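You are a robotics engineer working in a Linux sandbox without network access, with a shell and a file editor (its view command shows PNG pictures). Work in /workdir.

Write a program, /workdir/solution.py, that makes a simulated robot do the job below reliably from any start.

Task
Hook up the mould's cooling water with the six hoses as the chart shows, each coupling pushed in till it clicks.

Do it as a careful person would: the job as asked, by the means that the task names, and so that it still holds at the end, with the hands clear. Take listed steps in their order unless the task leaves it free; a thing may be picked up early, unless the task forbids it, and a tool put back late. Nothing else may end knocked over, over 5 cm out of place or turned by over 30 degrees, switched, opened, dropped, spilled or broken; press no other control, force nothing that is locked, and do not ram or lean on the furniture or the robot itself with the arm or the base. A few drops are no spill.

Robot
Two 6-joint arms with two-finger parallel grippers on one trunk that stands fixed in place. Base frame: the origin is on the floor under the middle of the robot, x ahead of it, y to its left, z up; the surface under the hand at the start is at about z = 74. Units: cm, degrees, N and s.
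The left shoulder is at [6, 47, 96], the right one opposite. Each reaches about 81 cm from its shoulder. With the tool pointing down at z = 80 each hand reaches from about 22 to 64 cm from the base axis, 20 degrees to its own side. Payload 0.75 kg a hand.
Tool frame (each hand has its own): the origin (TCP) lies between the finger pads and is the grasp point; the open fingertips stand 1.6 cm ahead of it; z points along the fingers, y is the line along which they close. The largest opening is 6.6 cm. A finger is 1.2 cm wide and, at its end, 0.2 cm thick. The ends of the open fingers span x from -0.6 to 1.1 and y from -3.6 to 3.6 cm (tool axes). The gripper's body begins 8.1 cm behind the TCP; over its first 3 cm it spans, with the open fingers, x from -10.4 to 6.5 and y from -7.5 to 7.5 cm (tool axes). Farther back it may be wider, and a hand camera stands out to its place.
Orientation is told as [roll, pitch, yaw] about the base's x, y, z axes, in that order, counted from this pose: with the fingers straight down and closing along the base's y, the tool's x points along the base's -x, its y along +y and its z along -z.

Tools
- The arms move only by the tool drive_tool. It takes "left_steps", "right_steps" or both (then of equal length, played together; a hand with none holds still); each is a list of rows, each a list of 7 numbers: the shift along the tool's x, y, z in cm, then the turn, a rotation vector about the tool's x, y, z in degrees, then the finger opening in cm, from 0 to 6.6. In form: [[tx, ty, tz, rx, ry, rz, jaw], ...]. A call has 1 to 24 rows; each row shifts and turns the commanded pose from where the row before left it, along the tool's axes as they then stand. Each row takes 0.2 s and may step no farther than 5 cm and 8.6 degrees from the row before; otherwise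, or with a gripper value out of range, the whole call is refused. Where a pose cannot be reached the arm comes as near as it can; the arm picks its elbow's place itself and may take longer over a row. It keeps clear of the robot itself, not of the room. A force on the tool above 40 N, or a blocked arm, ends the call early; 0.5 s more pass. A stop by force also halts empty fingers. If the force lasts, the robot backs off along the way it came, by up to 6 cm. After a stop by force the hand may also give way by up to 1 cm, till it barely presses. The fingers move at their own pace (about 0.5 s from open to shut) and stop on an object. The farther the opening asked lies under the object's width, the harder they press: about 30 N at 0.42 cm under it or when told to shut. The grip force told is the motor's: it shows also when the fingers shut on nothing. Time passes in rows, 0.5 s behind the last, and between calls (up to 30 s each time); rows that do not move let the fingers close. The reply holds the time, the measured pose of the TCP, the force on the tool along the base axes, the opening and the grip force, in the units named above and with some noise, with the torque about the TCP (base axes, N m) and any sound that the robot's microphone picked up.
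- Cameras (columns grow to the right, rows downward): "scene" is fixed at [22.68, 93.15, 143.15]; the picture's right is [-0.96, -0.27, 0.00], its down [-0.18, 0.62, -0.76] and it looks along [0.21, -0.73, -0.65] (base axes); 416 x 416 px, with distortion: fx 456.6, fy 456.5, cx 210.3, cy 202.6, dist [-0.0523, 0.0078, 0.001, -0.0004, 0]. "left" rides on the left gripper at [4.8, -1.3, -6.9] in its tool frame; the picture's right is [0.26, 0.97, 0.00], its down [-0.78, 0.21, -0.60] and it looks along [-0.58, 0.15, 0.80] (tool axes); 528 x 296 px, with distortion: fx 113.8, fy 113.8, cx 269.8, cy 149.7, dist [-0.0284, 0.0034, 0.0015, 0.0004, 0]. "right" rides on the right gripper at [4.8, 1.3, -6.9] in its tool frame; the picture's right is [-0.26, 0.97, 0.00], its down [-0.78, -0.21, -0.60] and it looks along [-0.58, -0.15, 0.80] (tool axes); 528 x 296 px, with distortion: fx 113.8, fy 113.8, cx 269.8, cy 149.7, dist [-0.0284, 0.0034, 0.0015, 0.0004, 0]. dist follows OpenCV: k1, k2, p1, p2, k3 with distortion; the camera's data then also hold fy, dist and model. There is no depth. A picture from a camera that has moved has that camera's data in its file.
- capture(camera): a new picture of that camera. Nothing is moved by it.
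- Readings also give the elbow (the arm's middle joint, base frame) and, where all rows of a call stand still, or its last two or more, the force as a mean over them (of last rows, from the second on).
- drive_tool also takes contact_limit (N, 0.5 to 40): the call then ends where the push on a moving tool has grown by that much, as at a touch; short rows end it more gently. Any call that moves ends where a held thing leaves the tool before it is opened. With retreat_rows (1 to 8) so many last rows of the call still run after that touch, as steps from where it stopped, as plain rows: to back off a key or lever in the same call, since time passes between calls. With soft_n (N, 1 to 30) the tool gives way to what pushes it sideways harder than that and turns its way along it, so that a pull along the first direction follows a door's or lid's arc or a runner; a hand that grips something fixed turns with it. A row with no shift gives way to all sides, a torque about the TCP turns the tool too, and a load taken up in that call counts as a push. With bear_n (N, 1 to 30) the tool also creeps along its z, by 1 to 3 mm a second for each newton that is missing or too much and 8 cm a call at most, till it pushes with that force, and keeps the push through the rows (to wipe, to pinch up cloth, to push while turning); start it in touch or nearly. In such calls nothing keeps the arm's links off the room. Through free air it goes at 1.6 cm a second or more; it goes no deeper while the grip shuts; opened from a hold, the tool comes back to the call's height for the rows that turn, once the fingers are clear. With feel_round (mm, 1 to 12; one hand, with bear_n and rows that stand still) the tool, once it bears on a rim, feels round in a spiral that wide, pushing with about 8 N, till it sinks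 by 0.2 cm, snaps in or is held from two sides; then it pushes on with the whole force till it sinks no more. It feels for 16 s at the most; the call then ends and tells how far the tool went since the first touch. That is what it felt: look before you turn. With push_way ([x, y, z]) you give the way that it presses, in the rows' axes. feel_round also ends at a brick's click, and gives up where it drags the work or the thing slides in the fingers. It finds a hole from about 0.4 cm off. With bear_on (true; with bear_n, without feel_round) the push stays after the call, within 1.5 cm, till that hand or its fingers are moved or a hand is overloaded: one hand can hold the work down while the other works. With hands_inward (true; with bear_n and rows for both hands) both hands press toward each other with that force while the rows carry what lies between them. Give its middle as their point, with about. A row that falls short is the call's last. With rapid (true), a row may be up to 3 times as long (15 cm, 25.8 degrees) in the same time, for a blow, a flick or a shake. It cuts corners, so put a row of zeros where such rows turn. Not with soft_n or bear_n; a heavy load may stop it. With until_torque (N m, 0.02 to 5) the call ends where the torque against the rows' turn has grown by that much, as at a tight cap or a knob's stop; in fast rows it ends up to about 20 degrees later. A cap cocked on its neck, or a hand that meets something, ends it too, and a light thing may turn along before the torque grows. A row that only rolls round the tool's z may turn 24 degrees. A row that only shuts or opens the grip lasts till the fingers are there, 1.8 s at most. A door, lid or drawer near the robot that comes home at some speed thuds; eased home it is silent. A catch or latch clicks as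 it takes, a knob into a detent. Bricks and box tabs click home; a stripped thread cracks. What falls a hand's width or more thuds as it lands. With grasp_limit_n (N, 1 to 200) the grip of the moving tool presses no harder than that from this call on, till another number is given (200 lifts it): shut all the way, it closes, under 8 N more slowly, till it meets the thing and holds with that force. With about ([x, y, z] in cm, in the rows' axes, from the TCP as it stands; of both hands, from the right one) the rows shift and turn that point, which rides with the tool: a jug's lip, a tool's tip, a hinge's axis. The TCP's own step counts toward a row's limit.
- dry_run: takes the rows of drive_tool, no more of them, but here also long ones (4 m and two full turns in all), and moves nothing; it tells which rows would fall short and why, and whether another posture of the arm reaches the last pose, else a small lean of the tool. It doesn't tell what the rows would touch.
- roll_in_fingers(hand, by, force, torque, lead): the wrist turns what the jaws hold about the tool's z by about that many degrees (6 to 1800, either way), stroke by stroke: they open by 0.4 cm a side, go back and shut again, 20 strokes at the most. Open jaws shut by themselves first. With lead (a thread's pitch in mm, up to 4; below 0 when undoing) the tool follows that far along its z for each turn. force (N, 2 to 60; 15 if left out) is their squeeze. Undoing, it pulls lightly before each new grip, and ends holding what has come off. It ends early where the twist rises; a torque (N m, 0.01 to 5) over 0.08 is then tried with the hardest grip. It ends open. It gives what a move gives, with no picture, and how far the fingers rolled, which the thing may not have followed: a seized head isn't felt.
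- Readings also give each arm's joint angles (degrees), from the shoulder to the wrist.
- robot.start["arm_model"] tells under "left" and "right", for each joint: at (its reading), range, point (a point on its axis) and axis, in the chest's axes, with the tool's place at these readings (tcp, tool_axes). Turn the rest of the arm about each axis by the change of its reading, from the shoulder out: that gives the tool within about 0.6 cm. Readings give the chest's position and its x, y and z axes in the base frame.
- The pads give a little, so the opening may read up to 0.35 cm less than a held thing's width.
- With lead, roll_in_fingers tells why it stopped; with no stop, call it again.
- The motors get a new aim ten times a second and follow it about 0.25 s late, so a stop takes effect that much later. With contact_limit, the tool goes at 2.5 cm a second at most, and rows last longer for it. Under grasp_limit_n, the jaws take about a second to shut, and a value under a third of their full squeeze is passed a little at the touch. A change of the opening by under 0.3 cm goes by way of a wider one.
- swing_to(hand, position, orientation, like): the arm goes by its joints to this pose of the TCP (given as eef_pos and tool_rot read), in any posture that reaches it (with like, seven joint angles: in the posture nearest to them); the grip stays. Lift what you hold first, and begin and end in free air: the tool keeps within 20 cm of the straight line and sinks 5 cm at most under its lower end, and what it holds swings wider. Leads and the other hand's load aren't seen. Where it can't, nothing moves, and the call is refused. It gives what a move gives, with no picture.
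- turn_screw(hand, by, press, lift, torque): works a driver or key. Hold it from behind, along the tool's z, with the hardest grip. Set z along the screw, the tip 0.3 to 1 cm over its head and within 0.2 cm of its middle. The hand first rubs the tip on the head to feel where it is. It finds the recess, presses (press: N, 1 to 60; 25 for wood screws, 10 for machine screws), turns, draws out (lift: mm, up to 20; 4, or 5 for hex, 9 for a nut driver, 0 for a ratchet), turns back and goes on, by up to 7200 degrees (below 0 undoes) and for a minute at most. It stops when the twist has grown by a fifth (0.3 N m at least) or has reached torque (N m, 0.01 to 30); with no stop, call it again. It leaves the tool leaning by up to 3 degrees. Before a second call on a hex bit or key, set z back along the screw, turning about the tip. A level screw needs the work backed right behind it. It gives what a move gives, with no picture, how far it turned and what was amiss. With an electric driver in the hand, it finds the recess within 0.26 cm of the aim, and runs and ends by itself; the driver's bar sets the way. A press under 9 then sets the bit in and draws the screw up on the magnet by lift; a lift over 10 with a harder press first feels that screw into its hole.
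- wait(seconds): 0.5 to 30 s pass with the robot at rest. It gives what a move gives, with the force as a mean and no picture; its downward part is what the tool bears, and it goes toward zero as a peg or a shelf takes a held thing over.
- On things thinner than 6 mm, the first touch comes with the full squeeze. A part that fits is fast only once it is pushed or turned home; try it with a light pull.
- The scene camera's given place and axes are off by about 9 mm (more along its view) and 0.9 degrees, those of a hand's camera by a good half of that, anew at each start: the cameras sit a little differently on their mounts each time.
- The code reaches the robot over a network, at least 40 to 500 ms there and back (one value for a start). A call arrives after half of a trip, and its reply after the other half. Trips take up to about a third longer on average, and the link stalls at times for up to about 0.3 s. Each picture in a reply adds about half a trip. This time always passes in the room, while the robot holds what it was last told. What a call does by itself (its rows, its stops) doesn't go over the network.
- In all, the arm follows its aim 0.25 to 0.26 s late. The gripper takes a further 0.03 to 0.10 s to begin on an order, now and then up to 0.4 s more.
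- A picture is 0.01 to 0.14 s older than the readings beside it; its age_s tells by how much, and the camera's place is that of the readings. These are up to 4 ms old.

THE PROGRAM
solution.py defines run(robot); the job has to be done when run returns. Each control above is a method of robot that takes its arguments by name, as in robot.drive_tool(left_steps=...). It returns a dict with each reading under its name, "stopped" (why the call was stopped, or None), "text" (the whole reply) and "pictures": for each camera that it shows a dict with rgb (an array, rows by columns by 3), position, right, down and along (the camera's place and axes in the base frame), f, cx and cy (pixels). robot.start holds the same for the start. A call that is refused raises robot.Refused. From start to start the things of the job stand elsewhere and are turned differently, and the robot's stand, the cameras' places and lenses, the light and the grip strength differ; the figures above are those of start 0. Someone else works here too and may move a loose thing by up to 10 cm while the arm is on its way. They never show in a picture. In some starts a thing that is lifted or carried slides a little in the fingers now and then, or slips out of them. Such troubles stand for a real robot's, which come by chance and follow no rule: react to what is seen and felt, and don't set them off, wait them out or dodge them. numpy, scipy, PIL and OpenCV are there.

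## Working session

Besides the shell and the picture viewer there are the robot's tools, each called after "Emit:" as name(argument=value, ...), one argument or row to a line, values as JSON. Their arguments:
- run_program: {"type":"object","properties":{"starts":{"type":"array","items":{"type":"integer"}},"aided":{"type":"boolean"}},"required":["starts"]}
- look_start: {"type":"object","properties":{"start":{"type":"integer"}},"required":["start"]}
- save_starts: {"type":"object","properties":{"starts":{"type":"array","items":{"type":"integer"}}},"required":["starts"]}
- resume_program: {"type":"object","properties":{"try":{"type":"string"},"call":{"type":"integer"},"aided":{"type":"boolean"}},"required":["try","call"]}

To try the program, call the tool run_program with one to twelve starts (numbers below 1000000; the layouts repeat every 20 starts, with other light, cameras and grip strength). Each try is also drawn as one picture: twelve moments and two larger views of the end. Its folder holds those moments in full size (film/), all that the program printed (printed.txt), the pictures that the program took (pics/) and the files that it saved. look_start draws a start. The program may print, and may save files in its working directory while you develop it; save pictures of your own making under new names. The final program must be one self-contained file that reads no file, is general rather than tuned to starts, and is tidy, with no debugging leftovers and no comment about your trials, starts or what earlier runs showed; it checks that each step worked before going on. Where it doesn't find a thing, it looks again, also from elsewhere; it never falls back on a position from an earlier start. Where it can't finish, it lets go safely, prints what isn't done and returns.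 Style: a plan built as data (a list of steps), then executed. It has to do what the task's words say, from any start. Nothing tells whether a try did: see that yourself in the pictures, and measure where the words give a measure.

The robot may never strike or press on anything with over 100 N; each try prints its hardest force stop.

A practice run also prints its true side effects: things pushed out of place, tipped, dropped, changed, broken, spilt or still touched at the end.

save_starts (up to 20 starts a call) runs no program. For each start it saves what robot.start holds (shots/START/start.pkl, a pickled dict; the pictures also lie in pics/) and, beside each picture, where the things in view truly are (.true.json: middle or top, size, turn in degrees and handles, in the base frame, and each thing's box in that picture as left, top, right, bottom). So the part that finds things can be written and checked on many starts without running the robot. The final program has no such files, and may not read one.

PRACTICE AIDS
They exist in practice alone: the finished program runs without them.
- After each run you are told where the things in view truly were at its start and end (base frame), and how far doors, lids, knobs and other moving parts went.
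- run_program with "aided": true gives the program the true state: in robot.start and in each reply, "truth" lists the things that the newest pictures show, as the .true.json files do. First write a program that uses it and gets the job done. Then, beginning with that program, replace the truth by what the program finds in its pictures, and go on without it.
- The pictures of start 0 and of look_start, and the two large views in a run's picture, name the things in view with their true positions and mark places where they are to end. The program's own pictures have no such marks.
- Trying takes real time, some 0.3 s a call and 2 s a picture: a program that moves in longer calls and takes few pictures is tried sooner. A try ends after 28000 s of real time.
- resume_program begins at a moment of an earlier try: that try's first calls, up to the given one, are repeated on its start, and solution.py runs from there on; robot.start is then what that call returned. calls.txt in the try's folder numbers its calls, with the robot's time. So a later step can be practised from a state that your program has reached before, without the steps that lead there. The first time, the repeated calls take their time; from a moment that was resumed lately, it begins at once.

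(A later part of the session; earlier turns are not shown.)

Emit:
run_program(
  starts=[20,24,25,28,29,31,33,35,37,59],
  aided=true,
)

```text
start 20: the program ran to its end; ended at 618 s after 388 calls; force stops 0; side effects: none; picture: runs/021_start20/film.png
truly, at the start (base frame, cm): black hose middle [46.5, 57.3, 74.6]; hose coupling middle [56.1, 57.3, 74.9], turned -112.0 degrees; hose coupling middle [53.4, 50.6, 74.9], turned -112.0 degrees; red hose middle [34.2, 38.8, 74.6]; hose coupling middle [44.5, 39.0, 74.9], turned -109.0 degrees; hose coupling middle [42.2, 32.2, 74.9], turned -109.0 degrees; blue hose middle [33.0, 19.2, 74.6]; hose coupling middle [45.4, 17.9, 74.9], turned -113.0 degrees; hose coupling middle [42.7, 11.3, 74.9], turned -113.0 degrees; blue hose middle [26.4, 3.1, 74.6]; hose coupling middle [38.8, 4.1, 74.9], turned -103.0 degrees; hose coupling middle [37.3, -3.0, 74.9], turned -102.0 degrees; red hose middle [29.7, -9.9, 74.6]; hose coupling middle [39.9, -8.3, 74.9], turned -102.0 degrees; hose coupling middle [38.4, -15.4, 74.9], turned -102.0 degrees; black hose middle [33.9, -29.3, 74.6]
truly, at the end (base frame, cm): black hose middle [47.1, 37.4, 77.7]; hose coupling middle [56.5, 40.2, 78.2], turned -98.0 degrees; hose coupling middle [55.3, 32.1, 78.2], turned -99.0 degrees; red hose middle [43.2, 21.1, 77.5]; hose coupling middle [53.9, 23.4, 78.2], turned -98.0 degrees; hose coupling middle [51.4, 16.3, 78.2], turned -90.0 degrees; blue hose middle [41.6, 21.2, 77.0]; hose coupling middle [54.5, 27.5, 78.2], turned -96.0 degrees; hose coupling middle [51.4, 12.2, 78.2], turned -92.0 degrees; blue hose middle [40.9, 1.0, 76.5]; hose coupling middle [51.4, 7.9, 78.2], turned -88.0 degrees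; hose coupling middle [52.9, -7.9, 78.1], turned -116.0 degrees; red hose middle [43.7, 0.3, 77.6]; hose coupling middle [51.3, 3.8, 78.3], turned -92.0 degrees; hose coupling middle [54.7, -4.3, 78.1], turned -113.0 degrees; black hose middle [41.1, -11.5, 77.6]
All six hoses are connected.

start 24: the program ran to its end; ended at 754 s after 407 calls; force stops 0; side effects: none; picture: runs/021_start24/film.png
truly, at the start (base frame, cm): black hose middle [35.5, 23.4, 74.6]; hose coupling middle [42.7, 29.7, 74.9], turned -71.0 degrees; hose coupling middle [45.1, 23.0, 74.9], turned -70.0 degrees; red hose middle [41.6, 13.1, 74.6]; hose coupling middle [51.5, 15.8, 74.9], turned -96.0 degrees; hose coupling middle [50.8, 8.6, 74.9], turned -95.0 degrees; blue hose middle [31.9, 5.3, 74.6]; hose coupling middle [44.2, 3.0, 74.9], turned -117.0 degrees; hose coupling middle [40.9, -3.4, 74.9], turned -117.0 degrees; blue hose middle [34.0, -18.3, 74.6]; hose coupling middle [44.8, -12.0, 74.9], turned -77.0 degrees; hose coupling middle [46.4, -19.0, 74.9], turned -76.0 degrees; red hose middle [35.5, -32.2, 74.6]; hose coupling middle [43.9, -26.3, 74.9], turned -76.0 degrees; hose coupling middle [45.7, -33.3, 74.9], turned -76.0 degrees; black hose middle [34.9, -47.2, 74.6]
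truly, at the end (base frame, cm): black hose middle [46.6, 16.7, 77.7]; hose coupling middle [55.7, 20.3, 78.2], turned -93.0 degrees; hose coupling middle [55.2, 12.2, 78.2], turned -94.0 degrees; red hose middle [43.6, 1.1, 77.5]; hose coupling middle [54.7, 3.4, 78.2], turned -94.0 degrees; hose coupling middle [51.4, -3.7, 78.2], turned -91.0 degrees; blue hose middle [41.7, 0.9, 76.9]; hose coupling middle [54.9, 7.5, 78.1], turned -91.0 degrees; hose coupling middle [51.4, -7.8, 78.2], turned -92.0 degrees; blue hose middle [38.9, -19.2, 76.9]; hose coupling middle [51.4, -12.2, 78.2], turned -88.0 degrees; hose coupling middle [49.7, -26.2, 78.2], turned -91.0 degrees; red hose middle [41.0, -17.4, 77.5]; hose coupling middle [51.4, -16.2, 78.1], turned -93.0 degrees; hose coupling middle [49.6, -21.9, 78.2], turned -93.0 degrees; black hose middle [40.9, -34.9, 77.7]
All six hoses are connected.

start 25: the program ran to its end; ended at 1059 s after 556 calls; force stops 3, the hardest at 56 N; side effects: none; picture: runs/021_start25/film.png
truly, at the start (base frame, cm): black hose middle [29.3, 29.6, 74.6]; hose coupling middle [37.4, 34.6, 74.9], turned -81.0 degrees; hose coupling middle [38.6, 27.5, 74.9], turned -81.0 degrees; red hose middle [28.3, 17.1, 74.6]; hose coupling middle [38.2, 20.2, 74.9], turned -93.0 degrees; hose coupling middle [37.8, 13.0, 74.9], turned -93.0 degrees; blue hose middle [27.0, -3.8, 74.9]; hose coupling middle [33.3, 6.7, 74.9], turned -47.0 degrees; hose coupling middle [36.8, 3.3, 74.9], turned -38.0 degrees; blue hose middle [31.1, -5.4, 75.3]; hose coupling middle [38.1, -15.1, 75.0], turned -160.0 degrees; hose coupling middle [35.6, -16.3, 74.9], turned -141.0 degrees; red hose middle [23.9, -32.5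, 74.6]; hose coupling middle [30.7, -24.7, 74.9], turned -61.0 degrees; hose coupling middle [34.1, -31.0, 74.9], turned -61.0 degrees; black hose middle [35.0, -38.7, 74.6]
truly, at the end (base frame, cm): black hose middle [39.7, 24.6, 77.7]; hose coupling middle [49.0, 27.6, 78.2], turned -97.0 degrees; hose coupling middle [48.0, 19.5, 78.2], turned -97.0 degrees; red hose middle [36.8, 7.1, 77.1]; hose coupling middle [46.9, 10.7, 78.1], turned -96.0 degrees; hose coupling middle [45.6, 1.6, 78.0], turned -96.0 degrees; blue hose middle [35.7, 6.5, 76.2]; hose coupling middle [47.4, 14.8, 78.1], turned -94.0 degrees; hose coupling middle [46.3, -2.8, 78.1], turned -93.0 degrees; blue hose middle [33.8, -3.0, 77.6]; hose coupling middle [46.4, -7.1, 78.2], turned 89.0 degrees; hose coupling middle [44.9, 2.5, 75.1], turned 98.0 degrees; red hose middle [38.0, -15.8, 77.5]; hose coupling middle [46.4, -11.3, 78.2], turned -90.0 degrees; hose coupling middle [48.6, -18.3, 78.2], turned -84.0 degrees; black hose middle [41.2, -32.0, 77.6]
Not connected: IN 2, core inner LOOP

start 28: the program ran to its end; ended at 890 s after 554 calls; force stops 11, the hardest at 66 N; side effects: none; picture: runs/021_start28/film.png
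truly, at the start (base frame, cm): black hose middle [46.5, 33.5, 74.6]; hose coupling middle [53.6, 39.8, 74.9], turned -71.0 degrees; hose coupling middle [56.0, 33.0, 74.9], turned -71.0 degrees; red hose middle [35.4, 21.4, 74.6]; hose coupling middle [45.4, 18.9, 74.9], turned -124.0 degrees; hose coupling middle [41.3, 12.9, 74.9], turned -124.0 degrees; blue hose middle [29.3, 5.2, 74.6]; hose coupling middle [41.7, 6.8, 74.9], turned -99.0 degrees; hose coupling middle [40.5, -0.3, 74.9], turned -99.0 degrees; blue hose middle [34.7, -9.4, 74.6]; hose coupling middle [46.7, -6.0, 74.9], turned -91.0 degrees; hose coupling middle [46.6, -13.2, 74.9], turned -91.0 degrees; red hose middle [35.7, -21.5, 74.6]; hose coupling middle [46.0, -20.9, 74.9], turned -107.0 degrees; hose coupling middle [43.9, -27.8, 74.9], turned -107.0 degrees; black hose middle [45.8, -50.8, 74.6]
truly, at the end (base frame, cm): black hose middle [46.0, 22.1, 77.7]; hose coupling middle [54.8, 26.3, 78.2], turned -89.0 degrees; hose coupling middle [54.9, 18.1, 78.2], turned -90.0 degrees; red hose middle [46.1, 4.6, 77.7]; hose coupling middle [55.0, 9.3, 78.2], turned -89.0 degrees; hose coupling middle [56.4, 1.3, 78.2], turned -89.0 degrees; blue hose middle [44.2, 4.8, 77.1]; hose coupling middle [54.9, 13.4, 78.2], turned -87.0 degrees; hose coupling middle [56.4, -2.8, 78.2], turned -91.0 degrees; blue hose middle [43.5, -13.3, 77.1]; hose coupling middle [56.4, -7.1, 78.2], turned -89.0 degrees; hose coupling middle [53.6, -21.5, 78.2], turned -93.0 degrees; red hose middle [45.0, -13.4, 77.0]; hose coupling middle [56.3, -11.2, 78.2], turned -92.0 degrees; hose coupling middle [52.3, -18.7, 75.2], turned -92.0 degrees; black hose middle [44.5, -29.9, 77.7]
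Not connected: cavity inner LOOP, OUT 2

start 29: the program ran to its end; ended at 986 s after 531 calls; force stops 4, the hardest at 59 N; side effects: none; picture: runs/021_start29/film.png
truly, at the start (base frame, cm): black hose middle [36.8, 38.9, 74.6]; hose coupling middle [46.1, 41.2, 74.9], turned -98.0 degrees; hose coupling middle [45.1, 34.0, 74.9], turned -98.0 degrees; red hose middle [38.4, 26.6, 74.6]; hose coupling middle [48.6, 27.8, 74.9], turned -104.0 degrees; hose coupling middle [46.9, 20.8, 74.9], turned -104.0 degrees; blue hose middle [37.3, 15.6, 74.6]; hose coupling middle [49.6, 13.6, 74.9], turned -116.0 degrees; hose coupling middle [46.4, 7.1, 74.9], turned -116.0 degrees; blue hose middle [34.3, -6.0, 74.6]; hose coupling middle [45.9, -1.2, 74.9], turned -84.0 degrees; hose coupling middle [46.6, -8.4, 74.9], turned -84.0 degrees; red hose middle [34.0, -18.5, 74.6]; hose coupling middle [43.7, -14.8, 74.9], turned -90.0 degrees; hose coupling middle [43.7, -22.0, 74.9], turned -90.0 degrees; black hose middle [31.4, -32.7, 74.6]
truly, at the end (base frame, cm): black hose middle [45.9, 29.1, 77.7]; hose coupling middle [54.5, 34.0, 78.2], turned -84.0 degrees; hose coupling middle [55.0, 25.9, 78.3], turned -85.0 degrees; red hose middle [46.5, 13.7, 77.6]; hose coupling middle [55.9, 17.2, 78.1], turned -86.0 degrees; hose coupling middle [56.4, 11.2, 78.2], turned -88.0 degrees; blue hose middle [43.4, 9.9, 75.9]; hose coupling middle [53.3, 18.2, 74.9], turned -68.0 degrees; hose coupling middle [56.4, 7.1, 78.2], turned -90.0 degrees; blue hose middle [43.4, -5.5, 77.1]; hose coupling middle [56.4, 2.8, 78.2], turned -86.0 degrees; hose coupling middle [53.0, -14.4, 78.2], turned -86.0 degrees; red hose middle [45.1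, -5.2, 77.6]; hose coupling middle [56.4, -1.4, 78.2], turned -89.0 degrees; hose coupling middle [52.5, -10.3, 78.2], turned -84.0 degrees; black hose middle [45.5, -24.3, 77.7]
Not connected: IN 1

start 31: the program ran to its end; ended at 838 s after 565 calls; force stops 6, the hardest at 40 N; side effects: none; picture: runs/021_start31/film.png
truly, at the start (base frame, cm): black hose middle [50.7, 39.5, 74.6]; hose coupling middle [60.3, 39.8, 74.9], turned -110.0 degrees; hose coupling middle [57.8, 33.1, 74.9], turned -110.0 degrees; red hose middle [34.3, 26.7, 74.6]; hose coupling middle [44.1, 29.7, 74.9], turned -94.0 degrees; hose coupling middle [43.7, 22.5, 74.9], turned -94.0 degrees; blue hose middle [32.6, 5.5, 74.6]; hose coupling middle [44.9, 3.0, 74.9], turned -118.0 degrees; hose coupling middle [41.5, -3.3, 74.9], turned -118.0 degrees; blue hose middle [39.8, -6.8, 75.6]; hose coupling middle [51.1, -2.6, 74.9], turned -86.0 degrees; hose coupling middle [51.9, -9.9, 75.0], turned -84.0 degrees; red hose middle [38.5, -22.4, 74.6]; hose coupling middle [48.8, -22.9, 74.9], turned -113.0 degrees; hose coupling middle [46.0, -29.6, 74.9], turned -113.0 degrees; black hose middle [29.0, -44.8, 74.6]
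truly, at the end (base frame, cm): black hose middle [45.2, 24.4, 77.8]; hose coupling middle [54.7, 26.5, 78.2], turned -101.0 degrees; hose coupling middle [53.1, 18.6, 78.2], turned -104.0 degrees; red hose middle [44.5, 4.9, 77.6]; hose coupling middle [51.3, 9.8, 78.2], turned -99.0 degrees; hose coupling middle [56.3, 1.4, 78.2], turned -92.0 degrees; blue hose middle [43.0, 5.2, 77.1]; hose coupling middle [52.1, 13.8, 78.2], turned -98.0 degrees; hose coupling middle [56.3, -2.7, 78.2], turned -94.0 degrees; blue hose middle [45.7, -16.7, 78.9]; hose coupling middle [56.4, -7.2, 78.1], turned -87.0 degrees; hose coupling middle [57.3, -24.7, 78.2], turned -81.0 degrees; red hose middle [46.9, -16.8, 77.6]; hose coupling middle [56.4, -11.4, 78.2], turned -88.0 degrees; hose coupling middle [56.4, -20.7, 78.2], turned -80.0 degrees; black hose middle [50.7, -35.3, 77.6]
Not connected: cavity inner LOOP

start 33: the program ran to its end; ended at 944 s after 530 calls; force stops 10, the hardest at 64 N; side effects: none; picture: runs/021_start33/film.png
truly, at the start (base frame, cm): black hose middle [45.1, 42.0, 74.6]; hose coupling middle [51.9, 48.7, 74.9], turned -68.0 degrees; hose coupling middle [54.7, 42.0, 74.9], turned -68.0 degrees; red hose middle [30.4, 23.7, 74.6]; hose coupling middle [40.1, 27.3, 74.9], turned -90.0 degrees; hose coupling middle [40.1, 20.1, 74.9], turned -89.0 degrees; blue hose middle [26.4, 5.9, 74.6]; hose coupling middle [38.5, 8.9, 74.9], turned -93.0 degrees; hose coupling middle [38.2, 1.7, 74.9], turned -93.0 degrees; blue hose middle [25.9, -9.0, 74.6]; hose coupling middle [36.9, -3.2, 74.9], turned -79.0 degrees; hose coupling middle [38.3, -10.2, 74.9], turned -79.0 degrees; red hose middle [29.0, -22.8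, 74.6]; hose coupling middle [38.6, -19.1, 74.9], turned -89.0 degrees; hose coupling middle [38.8, -26.1, 74.9], turned -88.0 degrees; black hose middle [33.3, -36.2, 74.6]
truly, at the end (base frame, cm): black hose middle [42.8, 24.1, 77.7]; hose coupling middle [50.0, 30.6, 78.2], turned -73.0 degrees; hose coupling middle [52.4, 22.8, 78.2], turned -74.0 degrees; red hose middle [43.6, 10.7, 77.3]; hose coupling middle [54.9, 14.5, 78.2], turned -76.0 degrees; hose coupling middle [51.2, 6.3, 78.1], turned -89.0 degrees; blue hose middle [42.9, 8.5, 78.7]; hose coupling middle [51.3, -1.9, 78.2], turned -95.0 degrees; hose coupling middle [53.7, 18.2, 78.1], turned -66.0 degrees; blue hose middle [38.8, 4.1, 75.6]; hose coupling middle [50.0, 5.2, 74.9], turned -106.0 degrees; hose coupling middle [51.1, 2.0, 78.1], turned -88.0 degrees; red hose middle [43.9, -8.9, 77.2]; hose coupling middle [51.4, -6.2, 78.2], turned -92.0 degrees; hose coupling middle [55.0, -12.0, 78.1], turned -109.0 degrees; black hose middle [41.8, -20.2, 77.7]
Not connected: IN 2, core inner LOOP

start 35: the program ran to its end; ended at 614 s after 407 calls; force stops 0; side effects: none; picture: runs/021_start35/film.png
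truly, at the start (base frame, cm): black hose middle [32.2, 37.6, 74.6]; hose coupling middle [41.6, 38.9, 74.9], turned -104.0 degrees; hose coupling middle [39.9, 31.9, 74.9], turned -104.0 degrees; red hose middle [30.1, 25.0, 74.6]; hose coupling middle [40.4, 24.8, 74.9], turned -112.0 degrees; hose coupling middle [37.8, 18.1, 74.9], turned -112.0 degrees; blue hose middle [31.6, 5.3, 74.6]; hose coupling middle [43.8, 7.8, 74.9], turned -95.0 degrees; hose coupling middle [43.2, 0.7, 74.9], turned -95.0 degrees; blue hose middle [25.8, -2.7, 74.6]; hose coupling middle [38.2, -4.3, 74.9], turned -114.0 degrees; hose coupling middle [35.3, -10.8, 74.9], turned -114.0 degrees; red hose middle [32.1, -21.1, 74.6]; hose coupling middle [41.7, -17.2, 74.9], turned -88.0 degrees; hose coupling middle [41.9, -24.4, 74.9], turned -88.0 degrees; black hose middle [29.4, -42.3, 74.6]
truly, at the end (base frame, cm): black hose middle [38.9, 23.9, 77.7]; hose coupling middle [46.3, 30.3, 78.2], turned -73.0 degrees; hose coupling middle [48.6, 22.5, 78.2], turned -74.0 degrees; red hose middle [41.7, 9.0, 77.5]; hose coupling middle [51.0, 14.1, 78.2], turned -75.0 degrees; hose coupling middle [51.4, 6.2, 78.2], turned -88.0 degrees; blue hose middle [39.2, 8.6, 76.9]; hose coupling middle [49.9, 18.0, 78.1], turned -73.0 degrees; hose coupling middle [51.4, 2.2, 78.1], turned -92.0 degrees; blue hose middle [39.1, -9.9, 77.1]; hose coupling middle [51.4, -2.2, 78.2], turned -88.0 degrees; hose coupling middle [49.7, -17.9, 78.2], turned -86.0 degrees; red hose middle [40.8, -9.8, 77.5]; hose coupling middle [51.4, -6.3, 78.2], turned -90.0 degrees; hose coupling middle [49.2, -13.8, 78.2], turned -84.0 degrees; black hose middle [41.9, -27.6, 77.7]
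All six hoses are connected.

start 37: the program ran to its end; ended at 678 s after 428 calls; force stops 0; side effects: none; picture: runs/021_start37/film.png
truly, at the start (base frame, cm): black hose middle [31.1, 25.7, 74.6]; hose coupling middle [37.0, 33.3, 74.9], turned -60.0 degrees; hose coupling middle [40.6, 27.0, 74.9], turned -60.0 degrees; red hose middle [30.3, 11.5, 75.1]; hose coupling middle [38.6, 16.7, 75.0], turned -78.0 degrees; hose coupling middle [39.9, 13.4, 74.9], turned -60.0 degrees; blue hose middle [26.3, 6.9, 74.8]; hose coupling middle [38.1, 4.6, 75.0], turned -117.0 degrees; hose coupling middle [36.6, 0.4, 74.9], turned -106.0 degrees; blue hose middle [30.7, -15.5, 74.6]; hose coupling middle [39.2, -6.4, 74.9], turned -60.0 degrees; hose coupling middle [42.8, -12.6, 74.9], turned -60.0 degrees; red hose middle [40.6, -26.4, 75.2]; hose coupling middle [49.8, -22.2, 74.9], turned -87.0 degrees; hose coupling middle [50.3, -29.4, 75.0], turned -85.0 degrees; black hose middle [26.1, -29.2, 74.6]
truly, at the end (base frame, cm): black hose middle [40.2, 15.9, 77.7]; hose coupling middle [47.2, 22.7, 78.2], turned -71.0 degrees; hose coupling middle [49.9, 15.0, 78.2], turned -71.0 degrees; red hose middle [42.6, 3.1, 77.3]; hose coupling middle [52.8, 6.8, 78.1], turned -75.0 degrees; hose coupling middle [51.4, 1.2, 78.2], turned -87.0 degrees; blue hose middle [39.8, 2.8, 77.6]; hose coupling middle [51.4, -2.9, 78.2], turned 89.0 degrees; hose coupling middle [51.4, 10.6, 78.2], turned 109.0 degrees; blue hose middle [41.9, -15.8, 77.0]; hose coupling middle [51.4, -7.2, 78.2], turned -88.0 degrees; red hose middle [44.1, -15.8, 78.4]; hose coupling middle [51.4, -11.3, 78.2], turned -91.0 degrees; hose coupling middle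 [55.4, -18.4, 78.2], turned -92.0 degrees; black hose middle [46.0, -30.8, 77.6]; hose coupling middle [55.0, -27.2, 78.2], turned -92.0 degrees
All six hoses are connected.

start 59: the program ran to its end; ended at 1104 s after 613 calls; force stops 10, the hardest at 61 N; side effects: none; picture: runs/021_start59/film.png
truly, at the start (base frame, cm): black hose middle [42.8, 31.9, 74.6]; hose coupling middle [52.3, 33.3, 74.9], turned -104.0 degrees; hose coupling middle [50.6, 26.3, 74.9], turned -104.0 degrees; red hose middle [30.9, 2.5, 74.6]; hose coupling middle [40.6, 6.1, 74.9], turned -90.0 degrees; hose coupling middle [40.6, -1.1, 74.9], turned -90.0 degrees; blue hose middle [34.5, -10.6, 74.6]; hose coupling middle [46.6, -7.6, 74.9], turned -93.0 degrees; hose coupling middle [46.3, -14.8, 74.9], turned -93.0 degrees; blue hose middle [33.2, -19.7, 77.1]; hose coupling middle [44.7, -18.5, 75.0], turned 111.0 degrees; hose coupling middle [44.9, -20.3, 75.4], turned 18.0 degrees; red hose middle [24.5, -25.5, 74.6]; hose coupling middle [34.1, -21.6, 74.9], turned -89.0 degrees; hose coupling middle [34.3, -29.1, 74.9], turned -90.0 degrees; black hose middle [32.5, -47.7, 74.6]
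truly, at the end (base frame, cm): black hose middle [40.7, 9.0, 77.7]; hose coupling middle [48.6, 14.7, 78.1], turned -80.0 degrees; hose coupling middle [50.2, 6.7, 78.3], turned -80.0 degrees; red hose middle [42.0, -5.8, 77.5]; hose coupling middle [51.8, -1.9, 78.1], turned -82.0 degrees; hose coupling middle [51.3, -8.8, 78.2], turned -89.0 degrees; blue hose middle [39.7, -6.2, 76.6]; hose coupling middle [51.1, 2.1, 78.1], turned -79.0 degrees; hose coupling middle [51.3, -12.8, 78.1], turned -92.0 degrees; blue hose middle [41.4, -23.4, 77.4]; hose coupling middle [54.4, -30.5, 78.2], turned 66.0 degrees; hose coupling middle [51.4, -17.1, 78.2], turned 90.0 degrees; red hose middle [57.4, -37.9, 84.1]; hose coupling middle [62.5, -33.7, 83.3], turned 176.0 degrees; hose coupling middle [64.3, -30.7, 84.0], turned 106.0 degrees; black hose middle [42.7, -34.5, 77.6]
Not connected: RETURN 2, OUT 2
```

```bash
cd /workdir; ls; ls runs | tail -20; wc -l src/*.py; cat src/a_base.py
```

```text
build.py
dev
pics
resume.txt
runs
shots
solution.py
src
src_018
start0
v
019_start15
019_start17
019_start19
019_start4
019_start6
019_start8
019_start9
020_start22
020_start34
020_start39
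021_start20
021_start24
021_start25
021_start28
021_start29
021_start31
021_start33
021_start35
021_start37
021_start59
   91 src/a_base.py
  153 src/b_view.py
  149 src/c_ports.py
  225 src/d_coupling.py
  202 src/e_arm.py
  770 src/f_job.py
   48 src/z_dev.py
 1638 total
"""Hooks up the mould's cooling water: six hoses, twelve couplings, each pushed in till it clicks.

The hand cameras find the ports and the couplings. Each coupling is gripped by its sleeve,
measured in the fingers right in front of its port, led along the port's axis and pushed home.
Lengths are in cm and forces in N.
"""
import copy
import itertools
from dataclasses import dataclass

import cv2
import numpy as np
from scipy.optimize import least_squares
from scipy.spatial.transform import Rotation
from scipy.special import ndtr

# The ports from left to right, and the blue, red and black hose of each half, as on the chart.
PORTS = ['cavity outer LOOP', 'cavity inner LOOP', 'IN 1', 'OUT 1',
         'RETURN 1', 'SUPPLY 1', 'SUPPLY 2', 'RETURN 2',
         'OUT 2', 'IN 2', 'core inner LOOP', 'core outer LOOP']
CHART = [[('SUPPLY 1', 'IN 1'), ('RETURN 1', 'OUT 1'), ('cavity inner LOOP', 'cavity outer LOOP')],
         [('SUPPLY 2', 'IN 2'), ('RETURN 2', 'OUT 2'), ('core inner LOOP', 'core outer LOOP')]]

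# Cavity half, manifold and core half: ring colours and the ports' distances from the first one.
BLOCKS = [(('black', 'black', 'blue', 'red'), np.array([0, 8.2, 12.8, 17.0])),
          (('red', 'blue', 'blue', 'red'), np.array([0, 4.2, 8.4, 12.6])),
          (('red', 'blue', 'black', 'black'), np.array([0, 4.2, 8.8, 17.0]))]
BLOCK_RIMS = (2.5, 3.2, 2.5)
PORT_COLOURS = [colour for colours, _ in BLOCKS for colour in colours]
PORT_RADII = np.array([0.44, 0.86, 1.33])
TABLE_Z = 74.0
PORT_Z = TABLE_Z + 4.2
LYING_Z = TABLE_Z + 0.87

# A coupling along its axis, counted from its middle: from, to, radius, what it is made of.
PARTS = [(-3.9, -3.0, 0.46, 'colour'), (-3.0, -1.8, 0.58, 'steel'), (-1.8, 0.8, 0.87, 'colour'),
         (0.8, 1.6, 0.92, 'brass'), (1.6, 3.0, 0.41, 'brass')]
TIP = 3.0
SLEEVE = -0.7
FERRULE = -2.65
DETENT = 1.0
SEATED = 1.4
# Where along a coupling the fingers may take it, and at what cost. Only a grip on the sleeve
# serves for plugging; by the ferrule or the hose it can be laid down in a better place.
SPOTS = {SLEEVE: 0, -1.2: 1.1, 0.1: 1.5, FERRULE: 1.5, -4.0: 2.5, -5.5: 3.2, -7.0: 4.0}
HOSE_LENGTH = {'blue': 39.0, 'red': 30.0, 'black': 26.0}
# Where a hose's second end comes to lie once the first is plugged: before that port, and aside.
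LANDING = {'blue': (7.0, 13.0), 'red': (5.0, 8.7), 'black': (4.0, 8.0)}

UP = np.array([0.0, 0.0, 1.0])
FINGERS_DOWN = np.diag([-1.0, 1.0, -1.0])


# ---------------------------------------------------------------- geometry

def norm(v):
    return np.linalg.norm(v, axis=-1)


def unit(v):
    return v / (norm(v)[..., None] + 1e-12)


def turn(rotvec):
    return cv2.Rodrigues(np.array(rotvec, float))[0]


def turn_of(R):
    return Rotation.from_matrix(R).as_rotvec()


def euler(order, degrees):
    return Rotation.from_euler(order, degrees, degrees=True).as_matrix()


def heading(yaw, rise=0.0):
    """Unit vectors for angles in radians."""
    yaw, rise = np.broadcast_arrays(yaw, rise)
    return np.stack([np.cos(yaw) * np.cos(rise), np.sin(yaw) * np.cos(rise), np.sin(rise)], -1)


def frame_along(axis):
    """Axes with x along the given one and y level."""
    side = unit(np.cross(UP, axis))
    return np.stack([axis, side, np.cross(axis, side)], -1)


def grid(*values):
    return np.array(list(itertools.product(*values)), float)
```

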